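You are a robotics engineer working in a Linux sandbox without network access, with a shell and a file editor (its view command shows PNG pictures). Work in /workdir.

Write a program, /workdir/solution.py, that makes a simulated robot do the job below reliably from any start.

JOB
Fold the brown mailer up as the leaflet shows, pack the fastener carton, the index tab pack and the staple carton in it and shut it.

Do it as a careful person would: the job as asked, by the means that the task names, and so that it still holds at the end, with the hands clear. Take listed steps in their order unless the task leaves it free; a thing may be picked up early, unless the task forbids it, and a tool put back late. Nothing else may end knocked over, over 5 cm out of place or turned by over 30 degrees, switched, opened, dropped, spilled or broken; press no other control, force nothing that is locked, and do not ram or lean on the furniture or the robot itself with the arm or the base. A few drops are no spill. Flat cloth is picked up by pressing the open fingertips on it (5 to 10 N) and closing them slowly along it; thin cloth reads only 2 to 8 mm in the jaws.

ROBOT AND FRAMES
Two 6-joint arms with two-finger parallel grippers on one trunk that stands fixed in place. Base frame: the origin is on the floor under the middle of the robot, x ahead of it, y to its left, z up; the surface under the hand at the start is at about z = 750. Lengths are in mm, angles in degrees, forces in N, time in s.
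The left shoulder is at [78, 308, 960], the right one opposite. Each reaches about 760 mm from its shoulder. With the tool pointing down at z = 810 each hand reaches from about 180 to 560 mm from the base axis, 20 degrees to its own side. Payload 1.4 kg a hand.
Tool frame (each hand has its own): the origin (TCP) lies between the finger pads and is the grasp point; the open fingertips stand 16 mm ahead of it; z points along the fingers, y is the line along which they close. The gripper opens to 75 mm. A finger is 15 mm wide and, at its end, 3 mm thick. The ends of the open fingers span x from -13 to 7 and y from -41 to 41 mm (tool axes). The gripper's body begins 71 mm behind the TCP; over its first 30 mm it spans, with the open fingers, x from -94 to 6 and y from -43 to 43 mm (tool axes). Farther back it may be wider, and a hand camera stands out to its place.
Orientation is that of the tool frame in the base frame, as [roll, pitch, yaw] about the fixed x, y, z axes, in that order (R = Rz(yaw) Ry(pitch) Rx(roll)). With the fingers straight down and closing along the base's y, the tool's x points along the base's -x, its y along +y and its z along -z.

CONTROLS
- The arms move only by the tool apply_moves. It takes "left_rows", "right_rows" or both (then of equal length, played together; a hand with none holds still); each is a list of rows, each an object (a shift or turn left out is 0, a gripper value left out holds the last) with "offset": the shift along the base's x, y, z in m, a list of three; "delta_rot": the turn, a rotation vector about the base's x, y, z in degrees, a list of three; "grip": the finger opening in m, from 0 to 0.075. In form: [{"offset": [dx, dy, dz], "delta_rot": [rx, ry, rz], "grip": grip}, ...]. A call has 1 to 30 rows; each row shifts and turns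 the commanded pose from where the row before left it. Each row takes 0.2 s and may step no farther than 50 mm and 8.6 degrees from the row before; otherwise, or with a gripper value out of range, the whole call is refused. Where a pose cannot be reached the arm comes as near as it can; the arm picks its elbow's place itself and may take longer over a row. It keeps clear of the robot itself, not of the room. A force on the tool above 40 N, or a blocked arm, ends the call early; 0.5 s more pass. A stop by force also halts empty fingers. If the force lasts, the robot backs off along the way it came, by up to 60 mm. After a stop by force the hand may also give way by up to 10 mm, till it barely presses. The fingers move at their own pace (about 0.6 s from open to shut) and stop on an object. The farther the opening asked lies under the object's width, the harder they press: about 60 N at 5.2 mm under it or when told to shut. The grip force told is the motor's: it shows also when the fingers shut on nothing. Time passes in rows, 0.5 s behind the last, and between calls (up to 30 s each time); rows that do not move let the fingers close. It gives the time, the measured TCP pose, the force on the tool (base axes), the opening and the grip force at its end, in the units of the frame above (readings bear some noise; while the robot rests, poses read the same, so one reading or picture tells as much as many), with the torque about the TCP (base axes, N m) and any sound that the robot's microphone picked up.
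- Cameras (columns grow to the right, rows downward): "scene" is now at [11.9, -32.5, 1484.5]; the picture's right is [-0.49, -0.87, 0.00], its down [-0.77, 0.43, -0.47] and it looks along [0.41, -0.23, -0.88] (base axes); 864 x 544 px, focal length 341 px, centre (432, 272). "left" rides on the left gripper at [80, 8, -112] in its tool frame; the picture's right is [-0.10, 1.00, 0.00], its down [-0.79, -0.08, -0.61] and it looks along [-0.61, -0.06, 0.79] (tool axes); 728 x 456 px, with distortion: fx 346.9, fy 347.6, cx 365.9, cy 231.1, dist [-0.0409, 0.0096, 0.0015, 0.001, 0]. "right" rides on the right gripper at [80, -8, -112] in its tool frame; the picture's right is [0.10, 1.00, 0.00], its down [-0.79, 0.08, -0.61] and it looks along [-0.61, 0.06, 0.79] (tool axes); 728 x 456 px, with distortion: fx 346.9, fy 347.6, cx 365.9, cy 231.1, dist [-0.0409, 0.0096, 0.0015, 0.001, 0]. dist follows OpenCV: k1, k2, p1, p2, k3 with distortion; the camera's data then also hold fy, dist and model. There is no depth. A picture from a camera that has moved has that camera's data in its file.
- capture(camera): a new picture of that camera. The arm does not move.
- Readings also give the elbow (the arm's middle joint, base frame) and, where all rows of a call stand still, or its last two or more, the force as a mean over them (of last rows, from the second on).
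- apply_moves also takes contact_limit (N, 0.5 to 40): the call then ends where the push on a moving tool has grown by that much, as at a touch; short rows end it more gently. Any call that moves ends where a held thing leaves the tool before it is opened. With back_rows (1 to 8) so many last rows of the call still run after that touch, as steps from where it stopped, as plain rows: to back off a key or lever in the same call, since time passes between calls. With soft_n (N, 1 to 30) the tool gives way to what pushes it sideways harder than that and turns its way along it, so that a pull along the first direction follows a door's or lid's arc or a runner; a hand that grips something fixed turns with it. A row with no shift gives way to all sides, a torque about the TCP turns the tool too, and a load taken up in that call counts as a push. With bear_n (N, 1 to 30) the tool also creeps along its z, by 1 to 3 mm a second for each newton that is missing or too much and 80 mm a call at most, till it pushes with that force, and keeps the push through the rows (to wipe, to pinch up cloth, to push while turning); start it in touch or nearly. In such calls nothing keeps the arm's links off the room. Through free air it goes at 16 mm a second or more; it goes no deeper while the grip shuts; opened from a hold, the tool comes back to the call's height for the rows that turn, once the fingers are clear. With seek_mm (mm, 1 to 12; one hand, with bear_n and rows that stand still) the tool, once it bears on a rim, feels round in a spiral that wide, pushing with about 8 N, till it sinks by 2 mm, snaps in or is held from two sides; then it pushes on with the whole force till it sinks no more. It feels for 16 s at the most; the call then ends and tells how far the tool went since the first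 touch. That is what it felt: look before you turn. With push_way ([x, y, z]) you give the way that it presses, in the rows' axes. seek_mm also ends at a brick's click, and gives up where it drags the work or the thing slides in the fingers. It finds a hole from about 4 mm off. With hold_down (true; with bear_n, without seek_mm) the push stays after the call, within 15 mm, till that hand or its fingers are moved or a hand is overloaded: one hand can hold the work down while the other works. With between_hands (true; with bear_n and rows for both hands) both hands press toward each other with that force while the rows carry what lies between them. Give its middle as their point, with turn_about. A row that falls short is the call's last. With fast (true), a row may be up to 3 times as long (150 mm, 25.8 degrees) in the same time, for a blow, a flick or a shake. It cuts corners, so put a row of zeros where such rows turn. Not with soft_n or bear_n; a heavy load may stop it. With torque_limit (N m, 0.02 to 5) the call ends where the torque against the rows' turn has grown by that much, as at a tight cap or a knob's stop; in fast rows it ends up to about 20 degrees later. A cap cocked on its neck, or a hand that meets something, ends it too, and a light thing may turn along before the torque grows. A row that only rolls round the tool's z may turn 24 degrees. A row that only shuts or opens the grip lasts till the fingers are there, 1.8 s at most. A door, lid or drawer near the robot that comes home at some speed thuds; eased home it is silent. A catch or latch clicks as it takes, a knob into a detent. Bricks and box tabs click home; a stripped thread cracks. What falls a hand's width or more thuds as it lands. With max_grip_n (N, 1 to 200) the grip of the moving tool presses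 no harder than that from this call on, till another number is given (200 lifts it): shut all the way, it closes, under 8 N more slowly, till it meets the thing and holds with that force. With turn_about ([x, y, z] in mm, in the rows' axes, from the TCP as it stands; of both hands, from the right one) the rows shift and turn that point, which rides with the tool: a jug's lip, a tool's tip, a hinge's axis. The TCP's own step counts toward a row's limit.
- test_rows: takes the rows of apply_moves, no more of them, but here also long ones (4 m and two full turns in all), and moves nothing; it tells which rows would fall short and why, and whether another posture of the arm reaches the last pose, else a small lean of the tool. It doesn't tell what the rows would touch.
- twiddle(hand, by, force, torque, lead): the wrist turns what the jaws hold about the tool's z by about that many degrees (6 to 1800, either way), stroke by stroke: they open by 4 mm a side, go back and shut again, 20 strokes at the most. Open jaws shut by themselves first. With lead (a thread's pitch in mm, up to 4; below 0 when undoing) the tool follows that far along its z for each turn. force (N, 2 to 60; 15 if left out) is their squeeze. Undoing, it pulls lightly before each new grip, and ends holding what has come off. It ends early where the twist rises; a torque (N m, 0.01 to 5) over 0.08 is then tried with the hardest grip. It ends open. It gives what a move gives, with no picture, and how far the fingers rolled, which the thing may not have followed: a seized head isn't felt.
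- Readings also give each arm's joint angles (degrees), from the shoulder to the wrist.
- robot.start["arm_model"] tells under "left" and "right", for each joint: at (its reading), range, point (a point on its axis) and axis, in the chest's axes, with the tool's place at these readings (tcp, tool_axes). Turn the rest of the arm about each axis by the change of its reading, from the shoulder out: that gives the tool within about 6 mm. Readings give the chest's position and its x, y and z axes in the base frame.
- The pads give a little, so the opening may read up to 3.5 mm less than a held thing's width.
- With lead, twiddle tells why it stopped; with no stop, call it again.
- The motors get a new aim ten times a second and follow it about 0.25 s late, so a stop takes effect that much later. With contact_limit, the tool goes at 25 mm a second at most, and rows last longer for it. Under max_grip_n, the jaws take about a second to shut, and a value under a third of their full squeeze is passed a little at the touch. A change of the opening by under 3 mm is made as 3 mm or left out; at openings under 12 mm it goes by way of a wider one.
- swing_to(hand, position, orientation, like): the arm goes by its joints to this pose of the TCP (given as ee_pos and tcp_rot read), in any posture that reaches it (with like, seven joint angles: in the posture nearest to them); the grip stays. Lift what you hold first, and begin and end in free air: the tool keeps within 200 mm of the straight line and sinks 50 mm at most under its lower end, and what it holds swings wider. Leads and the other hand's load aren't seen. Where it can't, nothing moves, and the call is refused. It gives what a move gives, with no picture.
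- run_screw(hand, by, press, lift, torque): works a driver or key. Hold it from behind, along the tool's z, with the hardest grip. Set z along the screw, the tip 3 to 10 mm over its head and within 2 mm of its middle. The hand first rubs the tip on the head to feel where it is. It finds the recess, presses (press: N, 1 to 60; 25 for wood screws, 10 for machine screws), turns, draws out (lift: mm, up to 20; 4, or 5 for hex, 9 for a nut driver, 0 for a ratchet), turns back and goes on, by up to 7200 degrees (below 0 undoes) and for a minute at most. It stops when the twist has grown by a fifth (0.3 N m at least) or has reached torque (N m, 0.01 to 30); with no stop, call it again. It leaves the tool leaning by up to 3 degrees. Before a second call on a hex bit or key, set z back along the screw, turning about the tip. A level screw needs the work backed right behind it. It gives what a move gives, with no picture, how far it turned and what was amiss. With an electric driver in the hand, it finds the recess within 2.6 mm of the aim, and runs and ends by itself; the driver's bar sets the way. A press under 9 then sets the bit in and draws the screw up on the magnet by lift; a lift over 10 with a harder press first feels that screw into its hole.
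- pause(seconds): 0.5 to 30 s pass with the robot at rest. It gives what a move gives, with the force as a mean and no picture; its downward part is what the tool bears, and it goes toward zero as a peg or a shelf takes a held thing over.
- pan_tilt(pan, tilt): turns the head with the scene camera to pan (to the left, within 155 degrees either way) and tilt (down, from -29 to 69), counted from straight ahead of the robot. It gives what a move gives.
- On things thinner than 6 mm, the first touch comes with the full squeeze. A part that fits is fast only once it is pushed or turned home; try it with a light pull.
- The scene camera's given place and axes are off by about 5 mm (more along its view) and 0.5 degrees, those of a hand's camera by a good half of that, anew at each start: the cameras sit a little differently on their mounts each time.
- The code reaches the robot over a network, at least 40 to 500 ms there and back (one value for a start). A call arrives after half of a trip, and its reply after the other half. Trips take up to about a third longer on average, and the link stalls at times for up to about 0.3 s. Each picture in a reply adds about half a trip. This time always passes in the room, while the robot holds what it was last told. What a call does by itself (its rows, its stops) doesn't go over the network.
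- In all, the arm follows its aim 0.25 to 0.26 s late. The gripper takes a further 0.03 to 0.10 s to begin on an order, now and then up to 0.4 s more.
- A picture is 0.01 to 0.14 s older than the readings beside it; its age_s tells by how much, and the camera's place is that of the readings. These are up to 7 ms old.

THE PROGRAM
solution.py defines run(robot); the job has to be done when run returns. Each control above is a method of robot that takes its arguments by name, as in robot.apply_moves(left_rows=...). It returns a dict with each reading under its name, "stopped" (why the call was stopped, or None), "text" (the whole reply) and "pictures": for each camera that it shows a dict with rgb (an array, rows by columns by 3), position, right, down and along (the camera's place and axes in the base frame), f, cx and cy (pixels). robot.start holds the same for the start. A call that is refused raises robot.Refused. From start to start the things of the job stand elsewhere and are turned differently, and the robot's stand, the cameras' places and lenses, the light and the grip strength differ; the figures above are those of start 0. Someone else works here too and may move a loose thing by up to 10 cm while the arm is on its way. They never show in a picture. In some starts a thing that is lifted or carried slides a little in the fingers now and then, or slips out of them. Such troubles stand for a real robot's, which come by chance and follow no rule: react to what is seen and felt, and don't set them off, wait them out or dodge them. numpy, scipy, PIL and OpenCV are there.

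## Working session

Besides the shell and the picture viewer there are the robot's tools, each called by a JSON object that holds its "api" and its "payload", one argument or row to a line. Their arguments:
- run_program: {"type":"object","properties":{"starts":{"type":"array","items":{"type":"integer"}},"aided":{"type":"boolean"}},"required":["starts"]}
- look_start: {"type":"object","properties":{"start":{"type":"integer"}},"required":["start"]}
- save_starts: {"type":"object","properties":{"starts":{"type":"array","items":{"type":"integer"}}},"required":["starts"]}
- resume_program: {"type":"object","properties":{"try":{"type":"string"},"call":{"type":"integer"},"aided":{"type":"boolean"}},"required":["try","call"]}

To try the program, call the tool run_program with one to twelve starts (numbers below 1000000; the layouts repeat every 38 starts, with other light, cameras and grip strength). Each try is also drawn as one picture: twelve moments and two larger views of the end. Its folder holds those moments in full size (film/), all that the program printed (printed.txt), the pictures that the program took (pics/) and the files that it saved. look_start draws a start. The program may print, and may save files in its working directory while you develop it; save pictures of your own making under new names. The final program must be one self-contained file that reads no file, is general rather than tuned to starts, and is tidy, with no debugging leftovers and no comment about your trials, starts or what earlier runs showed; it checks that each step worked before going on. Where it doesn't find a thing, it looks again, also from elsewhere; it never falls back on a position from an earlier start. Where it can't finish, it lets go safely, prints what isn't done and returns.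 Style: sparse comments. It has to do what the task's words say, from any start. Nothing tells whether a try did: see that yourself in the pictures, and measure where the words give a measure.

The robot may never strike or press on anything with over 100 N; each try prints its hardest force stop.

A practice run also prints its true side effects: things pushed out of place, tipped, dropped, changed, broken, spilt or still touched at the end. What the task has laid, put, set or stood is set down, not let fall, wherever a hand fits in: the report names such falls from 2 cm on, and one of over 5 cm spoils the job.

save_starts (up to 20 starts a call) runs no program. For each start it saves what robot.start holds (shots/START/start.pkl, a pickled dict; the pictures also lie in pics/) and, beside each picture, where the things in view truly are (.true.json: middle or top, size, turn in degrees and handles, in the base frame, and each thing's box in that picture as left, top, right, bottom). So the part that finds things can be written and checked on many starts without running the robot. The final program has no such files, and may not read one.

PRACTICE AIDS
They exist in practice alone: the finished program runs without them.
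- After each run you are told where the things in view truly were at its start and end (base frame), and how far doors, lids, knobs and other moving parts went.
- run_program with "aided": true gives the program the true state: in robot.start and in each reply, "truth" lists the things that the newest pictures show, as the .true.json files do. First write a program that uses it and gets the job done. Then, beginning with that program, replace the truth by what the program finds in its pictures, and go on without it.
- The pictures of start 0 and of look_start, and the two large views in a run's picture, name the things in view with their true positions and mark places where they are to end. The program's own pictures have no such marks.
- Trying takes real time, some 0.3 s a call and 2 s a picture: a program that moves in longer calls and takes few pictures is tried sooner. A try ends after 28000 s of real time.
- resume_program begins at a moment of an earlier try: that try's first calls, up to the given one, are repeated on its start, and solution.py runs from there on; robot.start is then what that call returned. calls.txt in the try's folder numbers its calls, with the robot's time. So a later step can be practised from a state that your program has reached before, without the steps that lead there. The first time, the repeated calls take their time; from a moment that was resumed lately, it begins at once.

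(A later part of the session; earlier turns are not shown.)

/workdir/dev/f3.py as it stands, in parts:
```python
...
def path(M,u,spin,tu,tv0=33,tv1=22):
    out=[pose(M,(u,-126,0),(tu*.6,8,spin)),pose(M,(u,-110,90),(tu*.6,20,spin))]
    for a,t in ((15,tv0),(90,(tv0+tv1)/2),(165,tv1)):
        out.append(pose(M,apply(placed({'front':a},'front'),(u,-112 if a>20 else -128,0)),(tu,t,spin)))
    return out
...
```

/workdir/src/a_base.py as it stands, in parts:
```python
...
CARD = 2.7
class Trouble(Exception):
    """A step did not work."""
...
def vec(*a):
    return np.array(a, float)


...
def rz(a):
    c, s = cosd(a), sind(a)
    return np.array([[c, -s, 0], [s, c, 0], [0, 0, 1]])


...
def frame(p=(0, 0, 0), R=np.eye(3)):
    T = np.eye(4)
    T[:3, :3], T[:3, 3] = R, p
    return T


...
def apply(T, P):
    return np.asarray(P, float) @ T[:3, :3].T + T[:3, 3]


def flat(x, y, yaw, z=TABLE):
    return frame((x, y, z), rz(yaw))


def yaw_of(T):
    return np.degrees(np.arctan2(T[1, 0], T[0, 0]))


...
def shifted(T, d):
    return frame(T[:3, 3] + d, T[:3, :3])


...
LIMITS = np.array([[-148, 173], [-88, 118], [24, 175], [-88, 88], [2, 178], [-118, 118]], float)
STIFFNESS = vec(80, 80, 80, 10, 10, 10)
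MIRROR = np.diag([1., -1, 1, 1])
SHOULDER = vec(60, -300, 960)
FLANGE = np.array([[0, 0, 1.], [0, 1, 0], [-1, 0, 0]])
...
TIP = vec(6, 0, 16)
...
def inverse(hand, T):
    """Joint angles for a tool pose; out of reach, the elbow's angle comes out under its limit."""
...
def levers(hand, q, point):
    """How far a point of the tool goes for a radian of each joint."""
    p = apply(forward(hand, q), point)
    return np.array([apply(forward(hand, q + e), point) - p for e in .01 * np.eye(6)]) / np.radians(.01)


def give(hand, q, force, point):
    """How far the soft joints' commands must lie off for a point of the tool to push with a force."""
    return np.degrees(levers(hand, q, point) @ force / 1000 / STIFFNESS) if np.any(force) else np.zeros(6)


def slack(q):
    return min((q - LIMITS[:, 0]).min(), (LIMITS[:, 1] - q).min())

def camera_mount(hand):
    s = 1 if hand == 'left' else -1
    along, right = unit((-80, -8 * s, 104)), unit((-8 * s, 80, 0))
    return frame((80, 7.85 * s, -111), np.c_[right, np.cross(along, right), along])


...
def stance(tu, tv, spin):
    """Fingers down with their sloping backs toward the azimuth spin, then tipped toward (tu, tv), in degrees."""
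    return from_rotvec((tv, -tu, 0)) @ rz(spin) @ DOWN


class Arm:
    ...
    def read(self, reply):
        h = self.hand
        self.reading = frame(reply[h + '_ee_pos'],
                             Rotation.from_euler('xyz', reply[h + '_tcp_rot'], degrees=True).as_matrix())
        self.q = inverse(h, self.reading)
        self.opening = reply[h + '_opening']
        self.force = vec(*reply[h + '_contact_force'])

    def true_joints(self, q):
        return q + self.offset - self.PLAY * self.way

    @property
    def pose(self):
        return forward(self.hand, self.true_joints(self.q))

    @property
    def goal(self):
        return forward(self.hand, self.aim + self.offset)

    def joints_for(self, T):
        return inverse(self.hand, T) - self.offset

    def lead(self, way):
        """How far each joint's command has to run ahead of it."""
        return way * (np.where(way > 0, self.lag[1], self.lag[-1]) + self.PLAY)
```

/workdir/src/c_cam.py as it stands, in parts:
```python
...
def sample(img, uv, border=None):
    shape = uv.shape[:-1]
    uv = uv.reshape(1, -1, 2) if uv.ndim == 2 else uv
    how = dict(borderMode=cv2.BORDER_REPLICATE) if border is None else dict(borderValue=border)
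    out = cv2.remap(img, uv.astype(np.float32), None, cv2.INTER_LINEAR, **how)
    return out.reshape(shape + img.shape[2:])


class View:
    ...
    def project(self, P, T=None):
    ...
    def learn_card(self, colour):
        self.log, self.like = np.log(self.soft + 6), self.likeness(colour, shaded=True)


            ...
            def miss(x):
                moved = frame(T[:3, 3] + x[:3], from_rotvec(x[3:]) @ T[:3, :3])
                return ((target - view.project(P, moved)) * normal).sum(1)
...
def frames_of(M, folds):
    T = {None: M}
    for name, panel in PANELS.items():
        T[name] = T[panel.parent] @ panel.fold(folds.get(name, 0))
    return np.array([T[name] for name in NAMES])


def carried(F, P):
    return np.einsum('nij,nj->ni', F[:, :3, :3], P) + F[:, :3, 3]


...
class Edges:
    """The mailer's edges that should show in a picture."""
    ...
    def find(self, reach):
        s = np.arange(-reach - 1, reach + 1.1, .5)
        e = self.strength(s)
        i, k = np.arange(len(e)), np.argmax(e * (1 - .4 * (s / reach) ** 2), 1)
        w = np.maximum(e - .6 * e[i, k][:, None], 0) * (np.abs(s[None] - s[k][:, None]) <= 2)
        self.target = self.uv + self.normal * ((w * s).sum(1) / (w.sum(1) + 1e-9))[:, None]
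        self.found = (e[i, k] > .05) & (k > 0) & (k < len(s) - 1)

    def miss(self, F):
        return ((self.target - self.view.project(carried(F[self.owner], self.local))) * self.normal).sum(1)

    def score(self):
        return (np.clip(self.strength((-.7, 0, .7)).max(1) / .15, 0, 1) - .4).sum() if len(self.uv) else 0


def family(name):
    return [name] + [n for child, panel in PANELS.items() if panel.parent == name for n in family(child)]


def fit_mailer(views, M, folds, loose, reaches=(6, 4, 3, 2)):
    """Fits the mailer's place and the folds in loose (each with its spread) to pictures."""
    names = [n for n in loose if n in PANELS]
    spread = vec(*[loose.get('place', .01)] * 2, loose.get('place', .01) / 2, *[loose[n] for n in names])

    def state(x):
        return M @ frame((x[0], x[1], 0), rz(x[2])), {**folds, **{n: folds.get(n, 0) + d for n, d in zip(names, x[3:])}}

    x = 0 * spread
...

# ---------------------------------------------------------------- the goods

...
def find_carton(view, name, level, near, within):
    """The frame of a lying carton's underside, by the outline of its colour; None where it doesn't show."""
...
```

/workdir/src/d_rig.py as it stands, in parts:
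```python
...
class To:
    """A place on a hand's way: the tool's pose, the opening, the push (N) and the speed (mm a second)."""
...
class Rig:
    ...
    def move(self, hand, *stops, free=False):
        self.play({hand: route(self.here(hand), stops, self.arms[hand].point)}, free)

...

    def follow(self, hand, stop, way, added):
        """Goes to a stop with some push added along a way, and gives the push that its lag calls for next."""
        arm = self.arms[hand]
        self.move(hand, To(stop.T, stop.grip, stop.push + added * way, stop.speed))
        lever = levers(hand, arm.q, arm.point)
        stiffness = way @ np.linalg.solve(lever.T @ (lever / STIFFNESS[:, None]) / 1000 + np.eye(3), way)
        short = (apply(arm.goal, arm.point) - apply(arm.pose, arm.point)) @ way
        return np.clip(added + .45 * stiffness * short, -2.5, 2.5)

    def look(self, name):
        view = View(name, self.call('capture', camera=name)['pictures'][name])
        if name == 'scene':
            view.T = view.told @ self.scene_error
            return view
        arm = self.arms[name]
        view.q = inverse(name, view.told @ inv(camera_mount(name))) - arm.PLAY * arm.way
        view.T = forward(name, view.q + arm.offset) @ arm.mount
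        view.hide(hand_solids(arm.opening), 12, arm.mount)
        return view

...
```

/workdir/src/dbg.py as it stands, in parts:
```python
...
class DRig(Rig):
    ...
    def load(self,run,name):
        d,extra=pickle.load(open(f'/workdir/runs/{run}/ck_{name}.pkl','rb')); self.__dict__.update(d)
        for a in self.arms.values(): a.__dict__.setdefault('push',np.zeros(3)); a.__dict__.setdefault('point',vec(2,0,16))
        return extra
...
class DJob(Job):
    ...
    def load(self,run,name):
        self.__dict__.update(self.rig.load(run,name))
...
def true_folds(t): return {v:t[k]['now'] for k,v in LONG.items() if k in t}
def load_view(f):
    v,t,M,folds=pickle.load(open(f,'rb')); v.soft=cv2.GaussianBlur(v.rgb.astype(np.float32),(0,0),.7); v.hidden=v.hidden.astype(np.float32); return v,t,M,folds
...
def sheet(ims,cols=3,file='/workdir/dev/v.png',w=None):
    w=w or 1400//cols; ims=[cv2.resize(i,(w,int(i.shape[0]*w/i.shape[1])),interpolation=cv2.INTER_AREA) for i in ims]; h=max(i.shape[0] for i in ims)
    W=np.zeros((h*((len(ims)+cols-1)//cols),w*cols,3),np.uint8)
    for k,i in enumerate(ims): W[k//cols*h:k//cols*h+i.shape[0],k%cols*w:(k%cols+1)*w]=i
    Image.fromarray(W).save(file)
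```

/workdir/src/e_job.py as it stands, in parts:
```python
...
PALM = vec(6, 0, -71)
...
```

```bash
cd /workdir; grep -a "pressed [0-9]\|squeezed: .*R\[.*\]o9\|squeezed: .*L\[[^]]*\]o9 R" runs/060_start*/out.txt runs/058_start39/out.txt | sed -E 's/runs.0..._?start//; s/.out.txt//; s/M=[0-9,-]+ -?[0-9]+ //; s/ (F|B|lfe|rfe|lbe|rbe|lo|ro)=[0-9.]+//g; s/  +/ /g' | grep pressed | cut -c1-130; n=$(grep -a "checkpoint pack_goods" runs/060_start44/out.txt | awk '{print $NF}'); W=190 dev/g 060 44 $n 530
```

```text
41:#263 616s pressed 2: t0 L[-86.4 -45.2 75.4]o19 R[85.3 36.9 35.7]o2
41:#305 685s pressed 0: t0 rt=69.7 ri=109.0 L[-92.5 0.4 18.2]o9 R[ 89.1 -45.4 76.5]o19
43:#248 566s pressed 0: t0 lt=18.1 L[-92.6 -44. 69.3]o18 R[85.1 31.8 40. ]o2
43:#289 629s pressed 0: t0 lt=18.1 L=95.8 rw=-4.6 T=-2.8 L[-116.2 1.5 14.9]o1 R[107.6 -22.7 80.7]o18
44:#260 556s pressed 2: t0 L[-87.4 -47.7 75.1]o18 R[87.5 33.8 36.5]o2
44:#302 614s pressed 0: t0 rt=69.3 ri=109.4 L[-93.4 -0.7 18. ]o9 R[ 91.2 -46.9 75.7]o19
46:#259 636s pressed 2: t0 L[-88.5 -45.2 73.6]o19 R[87. 32.1 34.8]o2
46:#301 707s pressed 2: t0 L[-94.3 1.7 18.3]o9 R[ 86.6 -43.8 76.3]o19
47:#252 519s pressed 2: t0 L[-91.1 -42.7 74.5]o18 R[88.7 31.6 38.4]o2
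47:#294 575s pressed 2: t0 L[-90.4 7.1 21.7]o9 R[ 89.8 -44.5 75.1]o18
48:#254 526s pressed 2: t0 L[-90.8 -46.9 73. ]o18 R[88.9 34.5 31.3]o2
48:#293 578s pressed 0: t0 rt=69.4 ri=109.3 L[-95.1 8.1 22.2]o9 R[ 89.7 -47.4 75.3]o18
50:#249 518s pressed 2: t0 L[-87.8 -45. 75.8]o18 R[88.4 30.6 39.2]o2
50:#290 572s pressed 2: t0 L[-92.5 9. 14.8]o9 R[ 90.2 -46.5 74.3]o19
39:#251 506s pressed 2: t0 L[-87.2 -44.2 75. ]o18 R[88.6 34.3 38.7]o2
39:#291 559s pressed 2: t0 L[-92.1 5.9 15.5]o9 R[ 93.2 -50.3 73.8]o19
#413 786s located [ 375. -127.8] -71.1 lid=-2.0(2/2) [364 518]: M=372,-121,751 -69 t0 B=87.6 rt=76.1 ri=103.1 
#419 800s pinched front: M=372,-121,752 -69 t0 B=87.6 rt=76.2 ri=103.1 L[-52.4 -59.5 46.1]o2
#422 804s located [ 396.6 -102. ] -106.9 lid=-1.5(0/3) [217 528]: M=393,-94,751 -105 t0 B=87.5 rt=77.4 ri=101.8 L[-51.1 -62.5 43.5]o2
#426 813s behind: M=393,-94,751 -105 t0 B=87.5 rt=77.4 L[-51.2 -62.5 43.5]o2 R[124.4 104.5 127.9]o50
#428 817s half: M=391,-95,752 -106 t0 rt=77.4 ri=101.8 L=9.0 rw=14.0 T=-1.8 L[-51.4 -63. 43.5]o2 R[ 91.8 66.8 135.5]o49
#431 828s squeezed: M=391,-94,752 -106 t0 rt=77.5 ri=101.8 L=7.5 rw=7.8 L[-51.6 -63.1 43.6]o2 R[ 48.2 68.3 131. ]o14
#434 836s wing: M=387,-96,751 -108 t0 rt=77.5 ri=101.8 L[-51. -64.5 43.7]o2
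#439 848s located [ 390. -103.4] -109.5 lid=1.8(3/3) right wing=5.5(30/34) [342 489]: M=387,-96,751 -108 t0 rt=77.5 ri=101.8 
 !! 442 heard: click, click
#446 864s pinched front: M=385,-95,752 -108 t0 rt=81.9 ri=97.5 R[ 52.9 -59.4 44.2]o2
#449 867s located [ 411.3 -126.6] -84.0 lid=1.0(3/3) [268 509]: M=408,-119,752 -82 t0 rt=81.8 ri=97.5 R[ 54.7 -59.7 41.9]o2
#454 879s pinched: M=408,-119,751 -82 t0 rt=81.8 ri=97.5 T=2.4 R[ 54.7 -59.7 41.9]o2
#457 894s bent: M=409,-119,751 -83 t0 B=86.4 lt=88.4 rt=81.8 ri=97.5 L=-7.2 T=112.5 L[-52.3 48.2 168.5]o2 R[ 54.5 -59.3 41.9]o2
#459 898s flap: M=409,-119,751 -83 t0 lt=88.4 rt=81.8 ri=97.5 R[ 54.5 -59.4 41.9]o2
#465 907s behind: M=409,-119,751 -83 t0 lt=88.4 rt=81.8 ri=97.5 L[-124.1 99.9 117.5]o50 R[ 54.7 -59.3 41.9]o2
#467 911s half: M=406,-119,752 -82 t0 lt=88.4 rt=81.8 ri=97.5 L=11.5 lw=17.1 L[-91.4 64.6 122.5]o50 R[ 55.1 -60. 41.9]o2
#470 922s squeezed: M=406,-119,751 -81 t0 lt=88.4 rt=81.8 ri=97.5 L=7.1 lw=16.0 T=65.5 L[-51.3 63.9 117.6]o13 R[ 55.2 -60.2 41.9]o2
#473 931s wing: M=402,-117,751 -79 t0 lt=88.4 rt=81.8 ri=97.5 T=65.4 R[ 55. -61.7 41.8]o2
#474 931s located [ 404.6 -124.4] -80.8 lid=3.2(1/1) flap=63.2(78/82) left wing=6.2(30/34) [270 538]: M=402,-117,751 -79 t0 lt=88.4 rt=81.8 ri=97.5 T=65.4 R[ 54.8 -58.4 41.8]o2
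#480 945s located [ 402.1 -107.9] -84.9 lid=2.8(1/1) flap=63.3(79/82) [338 497]: M=399,-100,751 -83 t0 rt=81.8 ri=97.5 T=65.4 
#484 955s above: M=399,-100,751 -83 t0 lt=88.4 rt=81.8 ri=97.5 lw=4.5 T=65.4 
#486 959s pushed: M=399,-100,751 -83 t0 lt=88.4 rt=81.8 ri=97.5 L=2.6 lw=4.5 T=107.6 L[ 2.4 53.1 161.7]o70
#488 960s lid 5.0 -0.5: M=399,-100,751 -83 t0 lt=88.4 rt=81.8 ri=97.5 L=7.7 lw=4.5 T=119.5 L[ 1. 26.2 145.9]o45
#490 961s lid 11.0 -0.9: M=399,-99,751 -83 t0 lt=88.4 rt=81.8 ri=97.5 L=9.8 lw=4.5 T=121.7 L[ -2.3 20.5 143.1]o45
#492 963s lid 17.0 -0.9: M=399,-99,751 -83 t0 lt=88.4 rt=81.8 ri=97.5 L=9.6 lw=4.5 T=125.3 L[ -4.3 20.4 141. ]o45
#494 964s lid 23.0 -0.7: M=399,-99,751 -83 t0 lt=88.4 rt=81.8 ri=97.5 L=11.0 lw=4.5 T=127.1 L[ -5.9 17.6 139. ]o45
#496 965s lid 29.0 -0.3: M=399,-99,751 -83 t0 lt=88.4 rt=81.8 ri=97.5 L=13.8 lw=4.5 T=129.0 L[ -6.2 14.2 136.3]o45
#504 977s lid 35.0 -0.0: M=398,-89,751 -77 t0 lt=88.4 rt=81.8 ri=97.5 L=19.8 lw=4.5 rw=9.9 T=131.4 L[-11.4 8.9 129. ]o45 R[26.6 68.7 46.1]o0
#506 978s lid 41.0 0.4: M=397,-88,751 -76 t0 lt=88.4 rt=81.8 ri=97.5 L=24.7 lw=4.7 rw=2.7 T=132.8 L[-10.9 4. 124.1]o44 R[25.7 68.7 46.1]o0
#508 980s lid 47.0 1.0: M=396,-88,751 -76 t0 lt=88.4 rt=81.8 ri=97.5 L=28.7 lw=5.5 rw=-2.0 T=134.1 L[-10. -0.6 119.7]o45 R[24.8 69. 45.7]o0
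#510 981s lid 53.0 1.2: M=396,-88,751 -76 t0 rt=83.2 ri=96.1 L=38.3 lw=5.9 rw=-4.3 T=134.9 L[ -9.1 -7.1 107. ]o45 R[21.5 69. 42.6]o0
#512 982s lid 59.0 1.5: M=396,-89,751 -76 t0 rt=84.3 ri=95.1 L=44.2 lw=5.1 rw=-6.3 T=135.0 L[ -8.6 -11.2 100.2]o45 R[18.5 68.4 41.7]o0
#514 984s lid 65.0 1.9: M=396,-89,751 -76 t0 rt=85.6 ri=93.8 L=50.3 lw=2.1 rw=-9.4 T=134.7 L[ -8.8 -14.6 94.1]o45 R[18.5 68.3 41.5]o0
#516 986s tucked: M=391,-97,751 -76 t0 lt=93.9 rt=87.4 ri=92.0 L=51.6 rw=-8.7 T=110.2 L[ 1.4 -33.3 96.4]o60 R[18.7 67.2 40.8]o0
#518 988s down: M=393,-102,752 -76 t0 lt=95.5 L=71.5 lw=-12.7 rw=-19.0 T=103.7 L[ 5.5 -38. 76.3]o60 R[18.7 67. 40.5]o0
#520 989s pressed: M=393,-101,752 -76 t0 ri=88.2 L=76.5 lw=-16.5 rw=-21.3 T=100.9 L[ 5.3 -39.6 69.5]o60 R[18.7 66.9 40.4]o0
#525 1000s shut: M=423,-101,752 -107 t0 ri=88.1 L=42.4 rw=-4.8 T=80.6 
```

```bash
cd /workdir; grep -a "behind\|half\|squeezed\|wing:" runs/052_start38/out.txt | sed -E 's/ (F|B|lfe|rfe|lbe|rbe|lo|ro|lt|rt|li|ri)=[0-9.]+//g; s/  +/ /g' | cut -c1-200; for s in 41 46 50; do echo "-- $s"; grep -a -A2 "behind" runs/060_start$s/out.txt | grep -v behind | sed -E 's/ (F|B|lfe|rfe|lbe|rbe|lo|ro|lt|rt|li|ri)=[0-9.]+//g; s/  +/ /g' | cut -c1-160; done; grep -a "bent\|flap:" runs/060_start*/out.txt | sed -E 's/ (F|B|lfe|rfe|lbe|rbe|lo|ro|lt|rt|li|ri)=[0-9.]+//g; s/  +/ /g' | cut -c10-160; grep -a "checkpoint" runs/060_start{41,44,46,50}/out.txt | awk '{printf "%s %s@%s\n",substr($1,15,2),$3,$6}' | paste -s -d' '
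```

```text
#401 866s behind: M=402,-101,751 -106 t0 L=-0.8 L[-48.2 -63.3 39.2]o2 F[ 0.4 -2.8 9.2] R[124.8 102. 130.2]o50 F[-0.2 -3.3 0. ]
#403 870s half: M=401,-101,752 -107 t0 L=1.7 L[-48.4 -63.6 39.2]o2 F[ 0.6 -3.8 8.1] R[ 89.9 45.7 127.7]o50 F[ 3.9 3.7 -0.3]
#406 882s squeezed: M=401,-101,751 -106 t0 L=-1.8 rw=166.1 L[-48.6 -63.2 39.2]o2 F[-0.3 -2.7 9.6] R[ 49.6 55.1 124.3]o13 F[ 2.8 -4.6 -0.2]
#409 891s wing: M=401,-101,751 -106 t0 L=-1.5 L[-48.5 -63.1 39.2]o2 F[ 0.3 -3.1 8.5]
#441 970s behind: M=421,-122,751 -83 t0 L=0.7 rw=98.6 L[-124.8 99.5 115.1]o50 F[-0.6 -0.1 0.7] R[ 46.8 -57.5 43. ]o3 F[-0.8 -0.9 9.1]
#443 975s half: M=421,-122,752 -83 t0 L=2.9 lw=87.9 rw=98.6 L[-89.1 46.9 113.2]o50 F[-4.3 -1.9 2.2] R[ 46.9 -57.5 43.1]o3 F[-0.5 -1.6 7.9]
#446 986s squeezed: M=421,-123,751 -83 t0 L=-2.2 lw=162.2 T=66.4 L[-52.9 56.4 113.5]o14 F[-3.6 -3.4 1.1] R[ 47.1 -57.4 43.1]o3 F[-0.5 -1.8 8.8]
#449 996s wing: M=421,-123,751 -83 t0 L=-1.2 rw=98.5 R[ 47.1 -57.4 43.1]o3 F[-1.3 -1. 8.3]
-- 41
#431 922s half: M=383,-105,752 -109 t0 L=11.0 rw=13.8 L[-49.3 -62.9 45.1]o3 R[ 94. 66.3 135.1]o50
#434 934s squeezed: M=383,-104,752 -109 t0 L=8.2 rw=7.0 L[-49.6 -62.8 45.1]o3 R[ 47.8 68.3 131.6]o14
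--
#471 1027s half: M=398,-130,752 -84 t0 L=8.5 lw=20.6 L[-94.5 67.2 119.6]o50 R[ 54.9 -58.6 44.6]o3
#474 1039s squeezed: M=398,-131,752 -83 t0 L=4.5 lw=20.4 T=61.8 L[-52.5 66.3 118. ]o13 R[ 55.5 -58.8 44.6]o3
-- 46
#433 960s half: M=391,-113,752 -109 t0 L=9.5 rw=14.4 T=-1.6 L[-55.1 -60.7 41.4]o2 R[ 93.6 65.5 135. ]o49
#436 972s squeezed: M=391,-112,752 -109 t0 L=8.2 rw=8.7 L[-56. -60.9 41.3]o2 R[ 47.5 67.8 131.3]o13
--
#472 1068s half: M=407,-137,752 -85 t1 lw=36.6 L[-97.8 65. 116.7]o50 R[ 53.8 -59.2 44.3]o3
#475 1079s squeezed: M=407,-140,752 -86 t0 L=4.7 lw=24.0 L[-54. 67.9 115.8]o13 R[ 55. -59.4 44.3]o3
-- 50
#420 769s half: M=379,-106,752 -108 t0 L=10.8 rw=13.8 L[-57.4 -59.2 42.1]o3 R[ 94.5 64.2 133.2]o49
#423 780s squeezed: M=379,-106,752 -108 t0 L=8.6 rw=8.9 L[-57.6 -59.3 42.1]o3 R[ 49.8 65.4 130.6]o13
--
#461 864s half: M=400,-126,751 -84 t0 L=4.3 L[-85.2 46.2 115.8]o50 R[ 56. -57.4 43.7]o3
#464 876s squeezed: M=400,-127,751 -84 t0 lw=160.8 L[-52.2 55.6 112.9]o13 R[ 56.2 -57.2 43.7]o3
start41/out.txt:#461 1007s bent: M=399,-130,751 -84 t0 L=-4.8 T=113.3 L[-53.8 52.8 171.4]o2 R[ 54.6 -58.4 44.7]o3
start41/out.txt:#463 1012s flap: M=399,-130,751 -84 t0 R[ 54.7 -58.4 44.7]o3
start44/out.txt:#457 894s bent: M=409,-119,751 -83 t0 L=-7.2 T=112.5 L[-52.3 48.2 168.5]o2 R[ 54.5 -59.3 41.9]o2
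start44/out.txt:#459 898s flap: M=409,-119,751 -83 t0 R[ 54.5 -59.4 41.9]o2
start46/out.txt:#462 1047s bent: M=408,-136,751 -85 t0 L=-7.8 T=112.9 L[-53.1 53.8 171.3]o2 R[ 53. -58.7 44.4]o3
start46/out.txt:#464 1052s flap: M=408,-136,751 -85 t0 rw=1.7 R[ 53. -58.8 44.4]o3
start50/out.txt:#451 847s bent: M=401,-127,751 -84 t0 L=-6.3 T=112.0 L[-52.6 51.1 169.8]o2 R[ 55.7 -57.5 43.7]o3
start50/out.txt:#453 852s flap: M=400,-126,751 -84 t0 R[ 55.8 -57.5 43.7]o3
41 place_blank@86 41 crease_front_wall@112 41 crease_ears@188 41 raise_back_wall@229 41 ease_back_wall@233 41 left@274 41 fold_sides@317 41 pack_goods@416 41 wing1@442 41 crease_lid@484 44 place_blank@85 44 crease_front_wall@111 44 crease_ears@182 44 raise_back_wall@225 44 ease_back_wall@229 44 left@271 44 fold_sides@314 44 pack_goods@412 44 wing1@439 44 crease_lid@480 44 shut_lid@525 46 place_blank@79 46 crease_front_wall@106 46 crease_ears@181 46 raise_back_wall@225 46 ease_back_wall@229 46 left@270 46 fold_sides@313 46 pack_goods@415 46 wing1@444 46 crease_lid@485 46 shut_lid@532 50 place_blank@74 50 crease_front_wall@101 50 crease_ears@174 50 raise_back_wall@215 50 ease_back_wall@219 50 left@260 50 fold_sides@302 50 pack_goods@402 50 wing1@431 50 crease_lid@474 50 shut_lid@518
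```

```bash
cd /workdir; cat > /tmp/a.py <<'E'
import sys,glob; sys.path.insert(0,'/workdir/src')
from dbg import *
ims=[]
for s in (41,44,46,48,50):
    names=list(GOODS); k=-1
    for f in sorted(glob.glob(f'runs/060_start{s}/v_*_left.pkl')):
        tag=f.split('_')[-2]
        if tag not in ('carton','hover','gripped','over'): continue
        if tag=='carton': k+=1
        v,t,M,folds=load_view(f); name=names[min(k,2)]
        tip=apply(v.T@inv(camera_mount('left')),TIP)
        level=TABLE+BOARD if tag!='over' else tip[2]-2.5
        C=find_carton(v,name,level,tip[:2],150)
        print(s,tag,name[:5],None if C is None else (np.round(C[:2,3]-tip[:2]),round(yaw_of(C))),end=' | ' if tag!='over' else '\n')
        if (s==48 and tag!='carton') or (s==46 and k!=1 and tag!='carton'): ims.append(v.rgb)
sheet(ims,4)
E
python /tmp/a.py; grep -l -a "54 stops so far\|175 stops so far" runs/*/out.txt
```

```text
41 carton faste (array([-19., -62.]), 87) | 41 hover faste (array([-2., -4.]), 86) | 41 gripped faste (array([ 0., -4.]), 88) | 41 over faste (array([ 0., -6.]), 109)
41 carton index (array([-18., -65.]), 90) | 41 hover index (array([-0., -3.]), 90) | 41 gripped index (array([-1., -1.]), 89) | 41 over index (array([-2., -1.]), 108)
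41 carton stapl (array([ -2., -62.]), 93) | 41 hover stapl (array([-2., -3.]), 93) | 41 gripped stapl (array([-1., -4.]), 93) | 41 over stapl (array([-3., -2.]), 105)
44 carton faste (array([-23., -66.]), 84) | 44 hover faste (array([ 1., -5.]), 84) | 44 gripped faste (array([ 0., -3.]), 84) | 44 over faste (array([ 0., -7.]), 108)
44 carton index (array([-19., -66.]), 87) | 44 hover index (array([ 2., -3.]), 88) | 44 gripped index (array([ 1., -1.]), 88) | 44 over index (array([-1., -2.]), 108)
44 carton stapl (array([-10., -61.]), 91) | 44 hover stapl (array([ 1., -5.]), 90) | 44 gripped stapl (array([ 0., -5.]), 93) | 44 over stapl (array([-0., -3.]), 107)
46 carton faste (array([-10., -71.]), 87) | 46 hover faste (array([ 3., -6.]), 87) | 46 gripped faste (array([ 1., -6.]), 88) | 46 over faste (array([ 2., -6.]), 109)
46 carton index (array([-20., -66.]), 90) | 46 hover index (array([ 4., -8.]), 90) | 46 gripped index (array([  1., -10.]), 91) | 46 over index (array([ 3., -5.]), 111)
46 carton stapl (array([  9., -60.]), 95) | 46 hover stapl (array([ 4., -6.]), 95) | 46 gripped stapl None | 46 over stapl None
48 carton faste (array([  3., -59.]), 86) | 48 hover faste None | 50 carton faste (array([-17., -63.]), 86) | 50 hover faste (array([-0., -2.]), 86) | 50 gripped faste (array([-2., -1.]), 87) | 50 over faste (array([-4., -4.]), 108)
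50 carton index (array([-15., -64.]), 89) | 50 hover index (array([-1., -2.]), 89) | 50 gripped index (array([-2., -0.]), 91) | 50 over index (array([-3., -3.]), 109)
50 carton stapl (array([-13., -61.]), 91) | 50 hover stapl (array([-6., -3.]), 92) | 50 gripped stapl None | 50 over stapl (array([-4., -3.]), 107)
runs/018_start13/out.txt
runs/039_start38/out.txt
```

View /workdir/dev/v.png

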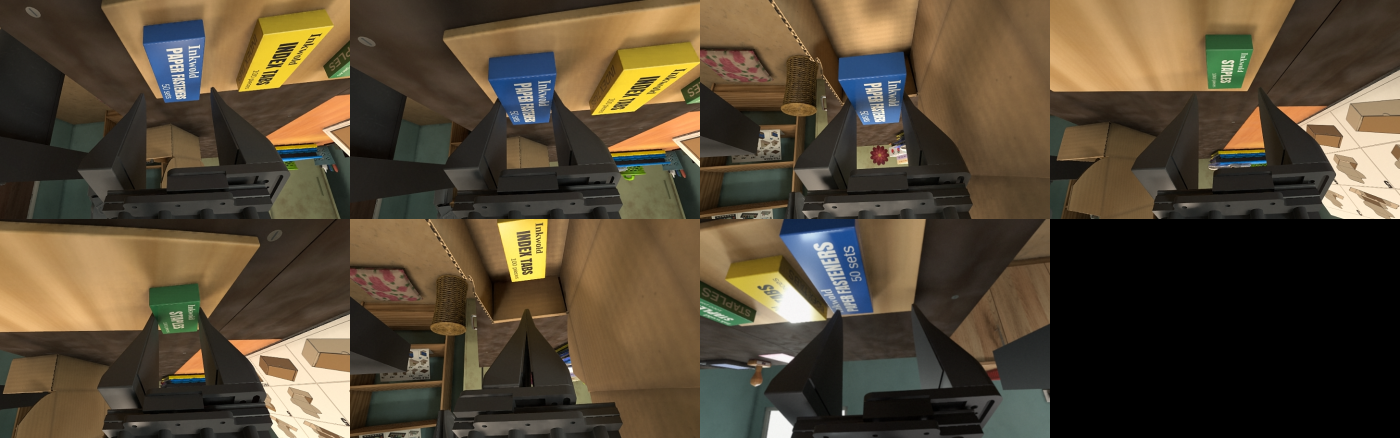

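```bash
cd /workdir; cat > /tmp/a.py <<'E'
import sys,glob; sys.path.insert(0,'/workdir/src')
from dbg import *
for s in (41,43,44,46,47,48,49,50,51):
    col=pickle.load(open(f'runs/060_start{s}/ck_place_blank.pkl','rb'))[1]['colours']
    for cam in ('scene','hand'):
        fs=sorted(glob.glob(f'runs/060_start{s}/v_*_set_scene.pkl')) if cam=='scene' else sorted(glob.glob(f'runs/060_start{s}/v_*_set_[lr]*.pkl'))
        o=[]
        for f,name in zip(fs,('front','left back ear','left front ear','right front ear','right back ear')):
            v,t,M,folds=load_view(f); v.learn_card(col[v.name]); tr=true_folds(t)
            if cam=='hand' and name=='front': continue
            try:
                M,folds,_=fit_mailer([v],M,folds,{'place':8,'front':6,'back':6},(8,6,4,3,2) if cam=='scene' else (20,14,8,6,4,3))
                A=range(-40,125,3); sc=[Edges(v,M,{**folds,name:a},family(name)).score() for a in A]; sc2=[Edges(v,M,{**folds,name:a}).score() for a in A]
                o.append(f"{tr.get(name,np.nan):.0f}>{A[np.argmax(sc)]}/{A[np.argmax(sc2)]}({max(sc):.0f})")
            except Trouble: o.append('x')
        print(s,cam,*o,end='   ' if cam=='scene' else '\n')
E
time python /tmp/a.py
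```

```text
41 scene 92>92/80(50) 95>98/98(24) 96>95/95(20) 98>101/101(13) 100>95/95(22)   41 hand 95>95/95(17) 96>95/95(16) 98>-1/104(4) 100>98/98(15)
43 scene 91>89/89(51) 0>56/56(24) 97>95/95(19) 98>104/104(12) 98>98/98(23)   43 hand 0>-4/-19(13) 97>98/98(15) 98>-1/74(3) 98>98/98(10)
44 scene 91>89/89(51) 95>95/95(23) 96>95/95(18) 101>107/107(14) 97>98/98(17)   44 hand 95>92/92(15) 96>95/95(7) 101>-1/104(3) 97>98/98(18)
46 scene 91>89/89(50) 97>101/101(24) 98>95/95(19) 98>101/101(15) 96>98/95(21)   46 hand 97>98/98(27) 98>98/98(15) 98>-4/104(5) 96>95/95(15)
47 scene 91>89/89(50) 94>98/98(26) 95>92/92(11) 99>101/101(15) 97>95/98(8)   47 hand 94>92/92(27) 95>95/95(7) 99>-1/56(6) 97>98/98(4)
48 scene 91>89/89(50) 94>95/95(17) 97>92/92(21) 94>98/98(14) 95>92/92(23)   48 hand 94>92/92(22) 97>95/95(16) 94>-1/86(5) 95>95/95(10)
49 scene 91>89/86(42) 94>98/98(22) 95>95/95(7) 93>95/95(10) -0>20/32(15)   49 hand 94>92/92(16) 95>95/95(6) 93>-1/-1(4) -0>-22/-22(10)
50 scene 91>89/86(51) 94>98/98(23) 96>92/92(22) 98>98/98(16) 97>92/92(22)   50 hand 94>92/92(16) 96>98/98(23) 98>101/101(4) 97>98/98(19)
51 scene 91>89/89(55) 93>95/95(27) 97>95/95(21) 95>95/95(16) -1>20/32(13)   51 hand 93>92/92(20) 97>98/98(22) 95>-1/98(4) -1>-4/-4(13)
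real	0m29.431s
user	0m28.833s
sys	0m0.371s
```

```bash
cd /workdir; cp -r src old/src_060; python - <<'E'
s=open('src/c_cam.py').read()
a=s.index("def fit_mailer(")
b=s.index("# ---------------------------------------------------------------- the goods")
s=s[:a]+'''def fit_mailer(view, M, folds, loose, reaches=(8, 6, 4, 3, 2)):
    """Fits the mailer's place and the folds named in loose to a picture; also gives the share of edges that agree."""
    spread = vec(8, 8, 4, *[6] * len(loose))

    def state(x):
        return M @ frame((x[0], x[1], 0), rz(x[2])), {**folds, **{n: folds[n] + d for n, d in zip(loose, x[3:])}}

    x = 0 * spread
    for reach in reaches:
        edges = Edges(view, *state(x))
        if not len(edges.uv):
            raise Trouble('the mailer is out of sight')
        edges.find(reach)
        r = edges.miss(frames_of(*state(x)))
        J = np.array([(r - edges.miss(frames_of(*state(x + d)))) / .05 for d in .05 * np.eye(len(x))]).T
        step = 0 * x
        for _ in range(4):
            w = edges.found / (1 + ((r - J @ step) / max(.5, reach / 4)) ** 2)
            step = np.linalg.solve(J.T @ (J * w[:, None]) + np.diag(spread ** -2), J.T @ (w * r) - x / spread ** 2)
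        x = x + step
    return *state(x), (edges.found & (np.abs(r - J @ step) < 1)).mean()


def seek_mailer(view, M, folds):
    """Rough place of a mailer that has been moved, by its outline."""
    edges = Edges(view, M, folds)
    P = carried(frames_of(np.eye(4), folds)[edges.owner], edges.local)[edges.clear][::2]
    across, like = 3 * edges.normal[edges.clear][::2], cv2.GaussianBlur(view.like, (0, 0), 2)
    steps = np.arange(-140, 141, 7.)
    shifts = np.array([[(x, y, 0)] for x in steps for y in steps])
    best = (-np.inf,)
    for turn in range(-32, 33, 4):
        uv = view.project(apply(M @ frame(R=rz(turn)), P) + shifts)
        score = (sample(like, uv - across) - sample(like, uv + across)).sum(1)
        best = max(best, (score.max(), turn, score.argmax()))
    return shifted(M @ frame(R=rz(best[1])), shifts[best[2], 0])


def guesses(name):
    """The ways that a fold may lie, with those that go along with it."""
    if name == 'back':
        return [{'base': a * tipped, 'back': a} for tipped, most in ((0, 100), (1, 45)) for a in range(0, most, 3)]
    if name.endswith('outer'):
        return [dict(zip(family(name), (a, b, b))) for a in range(0, 91, 9) for b in range(0, 91, 9)]
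    return [{name: a} for a in range(-39, 125, 3)]


'''+s[b:]
open('src/c_cam.py','w').write(s)

s=open('src/d_rig.py').read()
a=s.index("    def follow(self")
b=s.index("    def look(self")
s=s[:a]+'''    def follow(self, hand, stop, way, added, within=np.inf):
        """Goes to a stop with some push added along a way, and gives the push that its lag calls for next."""
        arm = self.arms[hand]
        for _ in range(4):
            self.move(hand, To(stop.T, stop.grip, stop.push + added * way, stop.speed))
            lever = levers(hand, arm.q, arm.point)
            stiffness = way @ np.linalg.solve(lever.T @ (lever / STIFFNESS[:, None]) / 1000 + np.eye(3), way)
            short = arm.short @ way
            added = np.clip(added + .45 * stiffness * short, -2.5, 2.5)
            if short < within:
                break
        return added

'''+s[b:]
open('src/d_rig.py','w').write(s)

s=open('src/a_base.py').read()
s=s.replace('''    """How far the soft joints' commands must lie off for a point of the tool to push with a force."""
    return np.degrees(levers(hand, q, point) @ force / 1000 / STIFFNESS) if np.any(force) else np.zeros(6)
''','''    """How far the soft joints' commands must lie off for a point of the tool to push with a force."""
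    if not np.any(force):
        return np.zeros(6)
    off = np.degrees(levers(hand, q, point) @ force / 1000 / STIFFNESS)
    return off * min(1, MOST_GIVE / np.abs(off).max())
''')
s=s.replace("STIFFNESS = vec(80, 80, 80, 10, 10, 10)\n","STIFFNESS = vec(80, 80, 80, 10, 10, 10)\nMOST_GIVE = 14.5\n")
s=s.replace('''    def joints_for(self, T):''','''    @property
    def short(self):
        """The way from the working point to its goal."""
        return apply(self.goal, self.point) - apply(self.pose, self.point)

    def joints_for(self, T):''')
open('src/a_base.py','w').write(s)
E
cat > /tmp/a.py <<'E'
import sys; sys.path.insert(0,'/workdir/src')
from dbg import *
import a_base; a_base.MOST_GIVE=99
M=flat(388,-232,-53)
for hand,p,pose,f,pt,M in (('left',(-35,35,CARD),(26,7,80),24,TIP,M),('right',(45,25,CARD),(0,6,0),16,TIP,M),('left',(-88,16,8),(0,42,90),26,PALM,flat(395,-232,-88)),('right',(88,16,8),(0,42,90),26,PALM,flat(390,-102,-94)),('right',(88,34,8),(0,42,90),26,PALM,flat(390,-102,-94)),('left',(-88,34,8),(0,42,90),26,PALM,flat(395,-232,-88))):
    R=stance(*pose); T=M@frame(vec(*p)-R@TIP,R); q=inverse(hand,T); print(hand,p,q,give(hand,q,vec(0,0,-f),pt))
E
python /tmp/a.py; grep -a -B3 "175 stops so far" runs/039_start38/out.txt | cut -c1-200; grep -a -A8 "175 stops so far" runs/039_start38/out.txt | cut -c1-140 | head -12
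```

```text
left (-35, 35, 2.7) [52.6 60.4 66.5 26.9 96.6 78. ] [ 0.   9.7  5.8 14.5  3.4 -2.8]
right (45, 25, 2.7) [ -0.6  39.1 103.2  32.9  86.3  52.5] [ 0.   4.1  2.2 -0.9  4.7 -0.5]
left (-88, 16, 8) [ 59.5  62.   62.5  32.3 126.   53.8] [ 0.   9.5  5.2  6.2 -3.2 -0. ]
right (88, 16, 8) [ 24.3  20.8 144.5 -23.8 108.5  21.8] [ 0.   5.3  3.5 10.3 -1.5 -0. ]
right (88, 34, 8) [ 22.6  23.  140.7 -22.6 107.4  20.4] [ 0.   5.6  3.7 10.5 -1.4 -0. ]
left (-88, 34, 8) [ 57.8  64.1  58.3  33.2 125.3  51.9] [ 0.   9.7  5.3  6.5 -3.1 -0. ]
#173 434s located [ 382.1 -229.7] -93.2 base=5.5(2/2) back=5.2(16/18) front=86.9(93/99) right back ear=86.6(40/43) [445 526]: M=392,-227,757 -92 t6 F=88.7 B=6.6 lfe=96.1 rfe=93.4 lbe=91.4 rbe=86.8 ro=
   !! 175 stops so far: 1 stopped in row 17 (left hand): the arm was blocked (hand on something outside); the commanded pose is now the measured one
   !! 175 stops so far: 1 stopped in row 17 (left hand): the arm was blocked (hand on something outside); the commanded pose is now the meas
```

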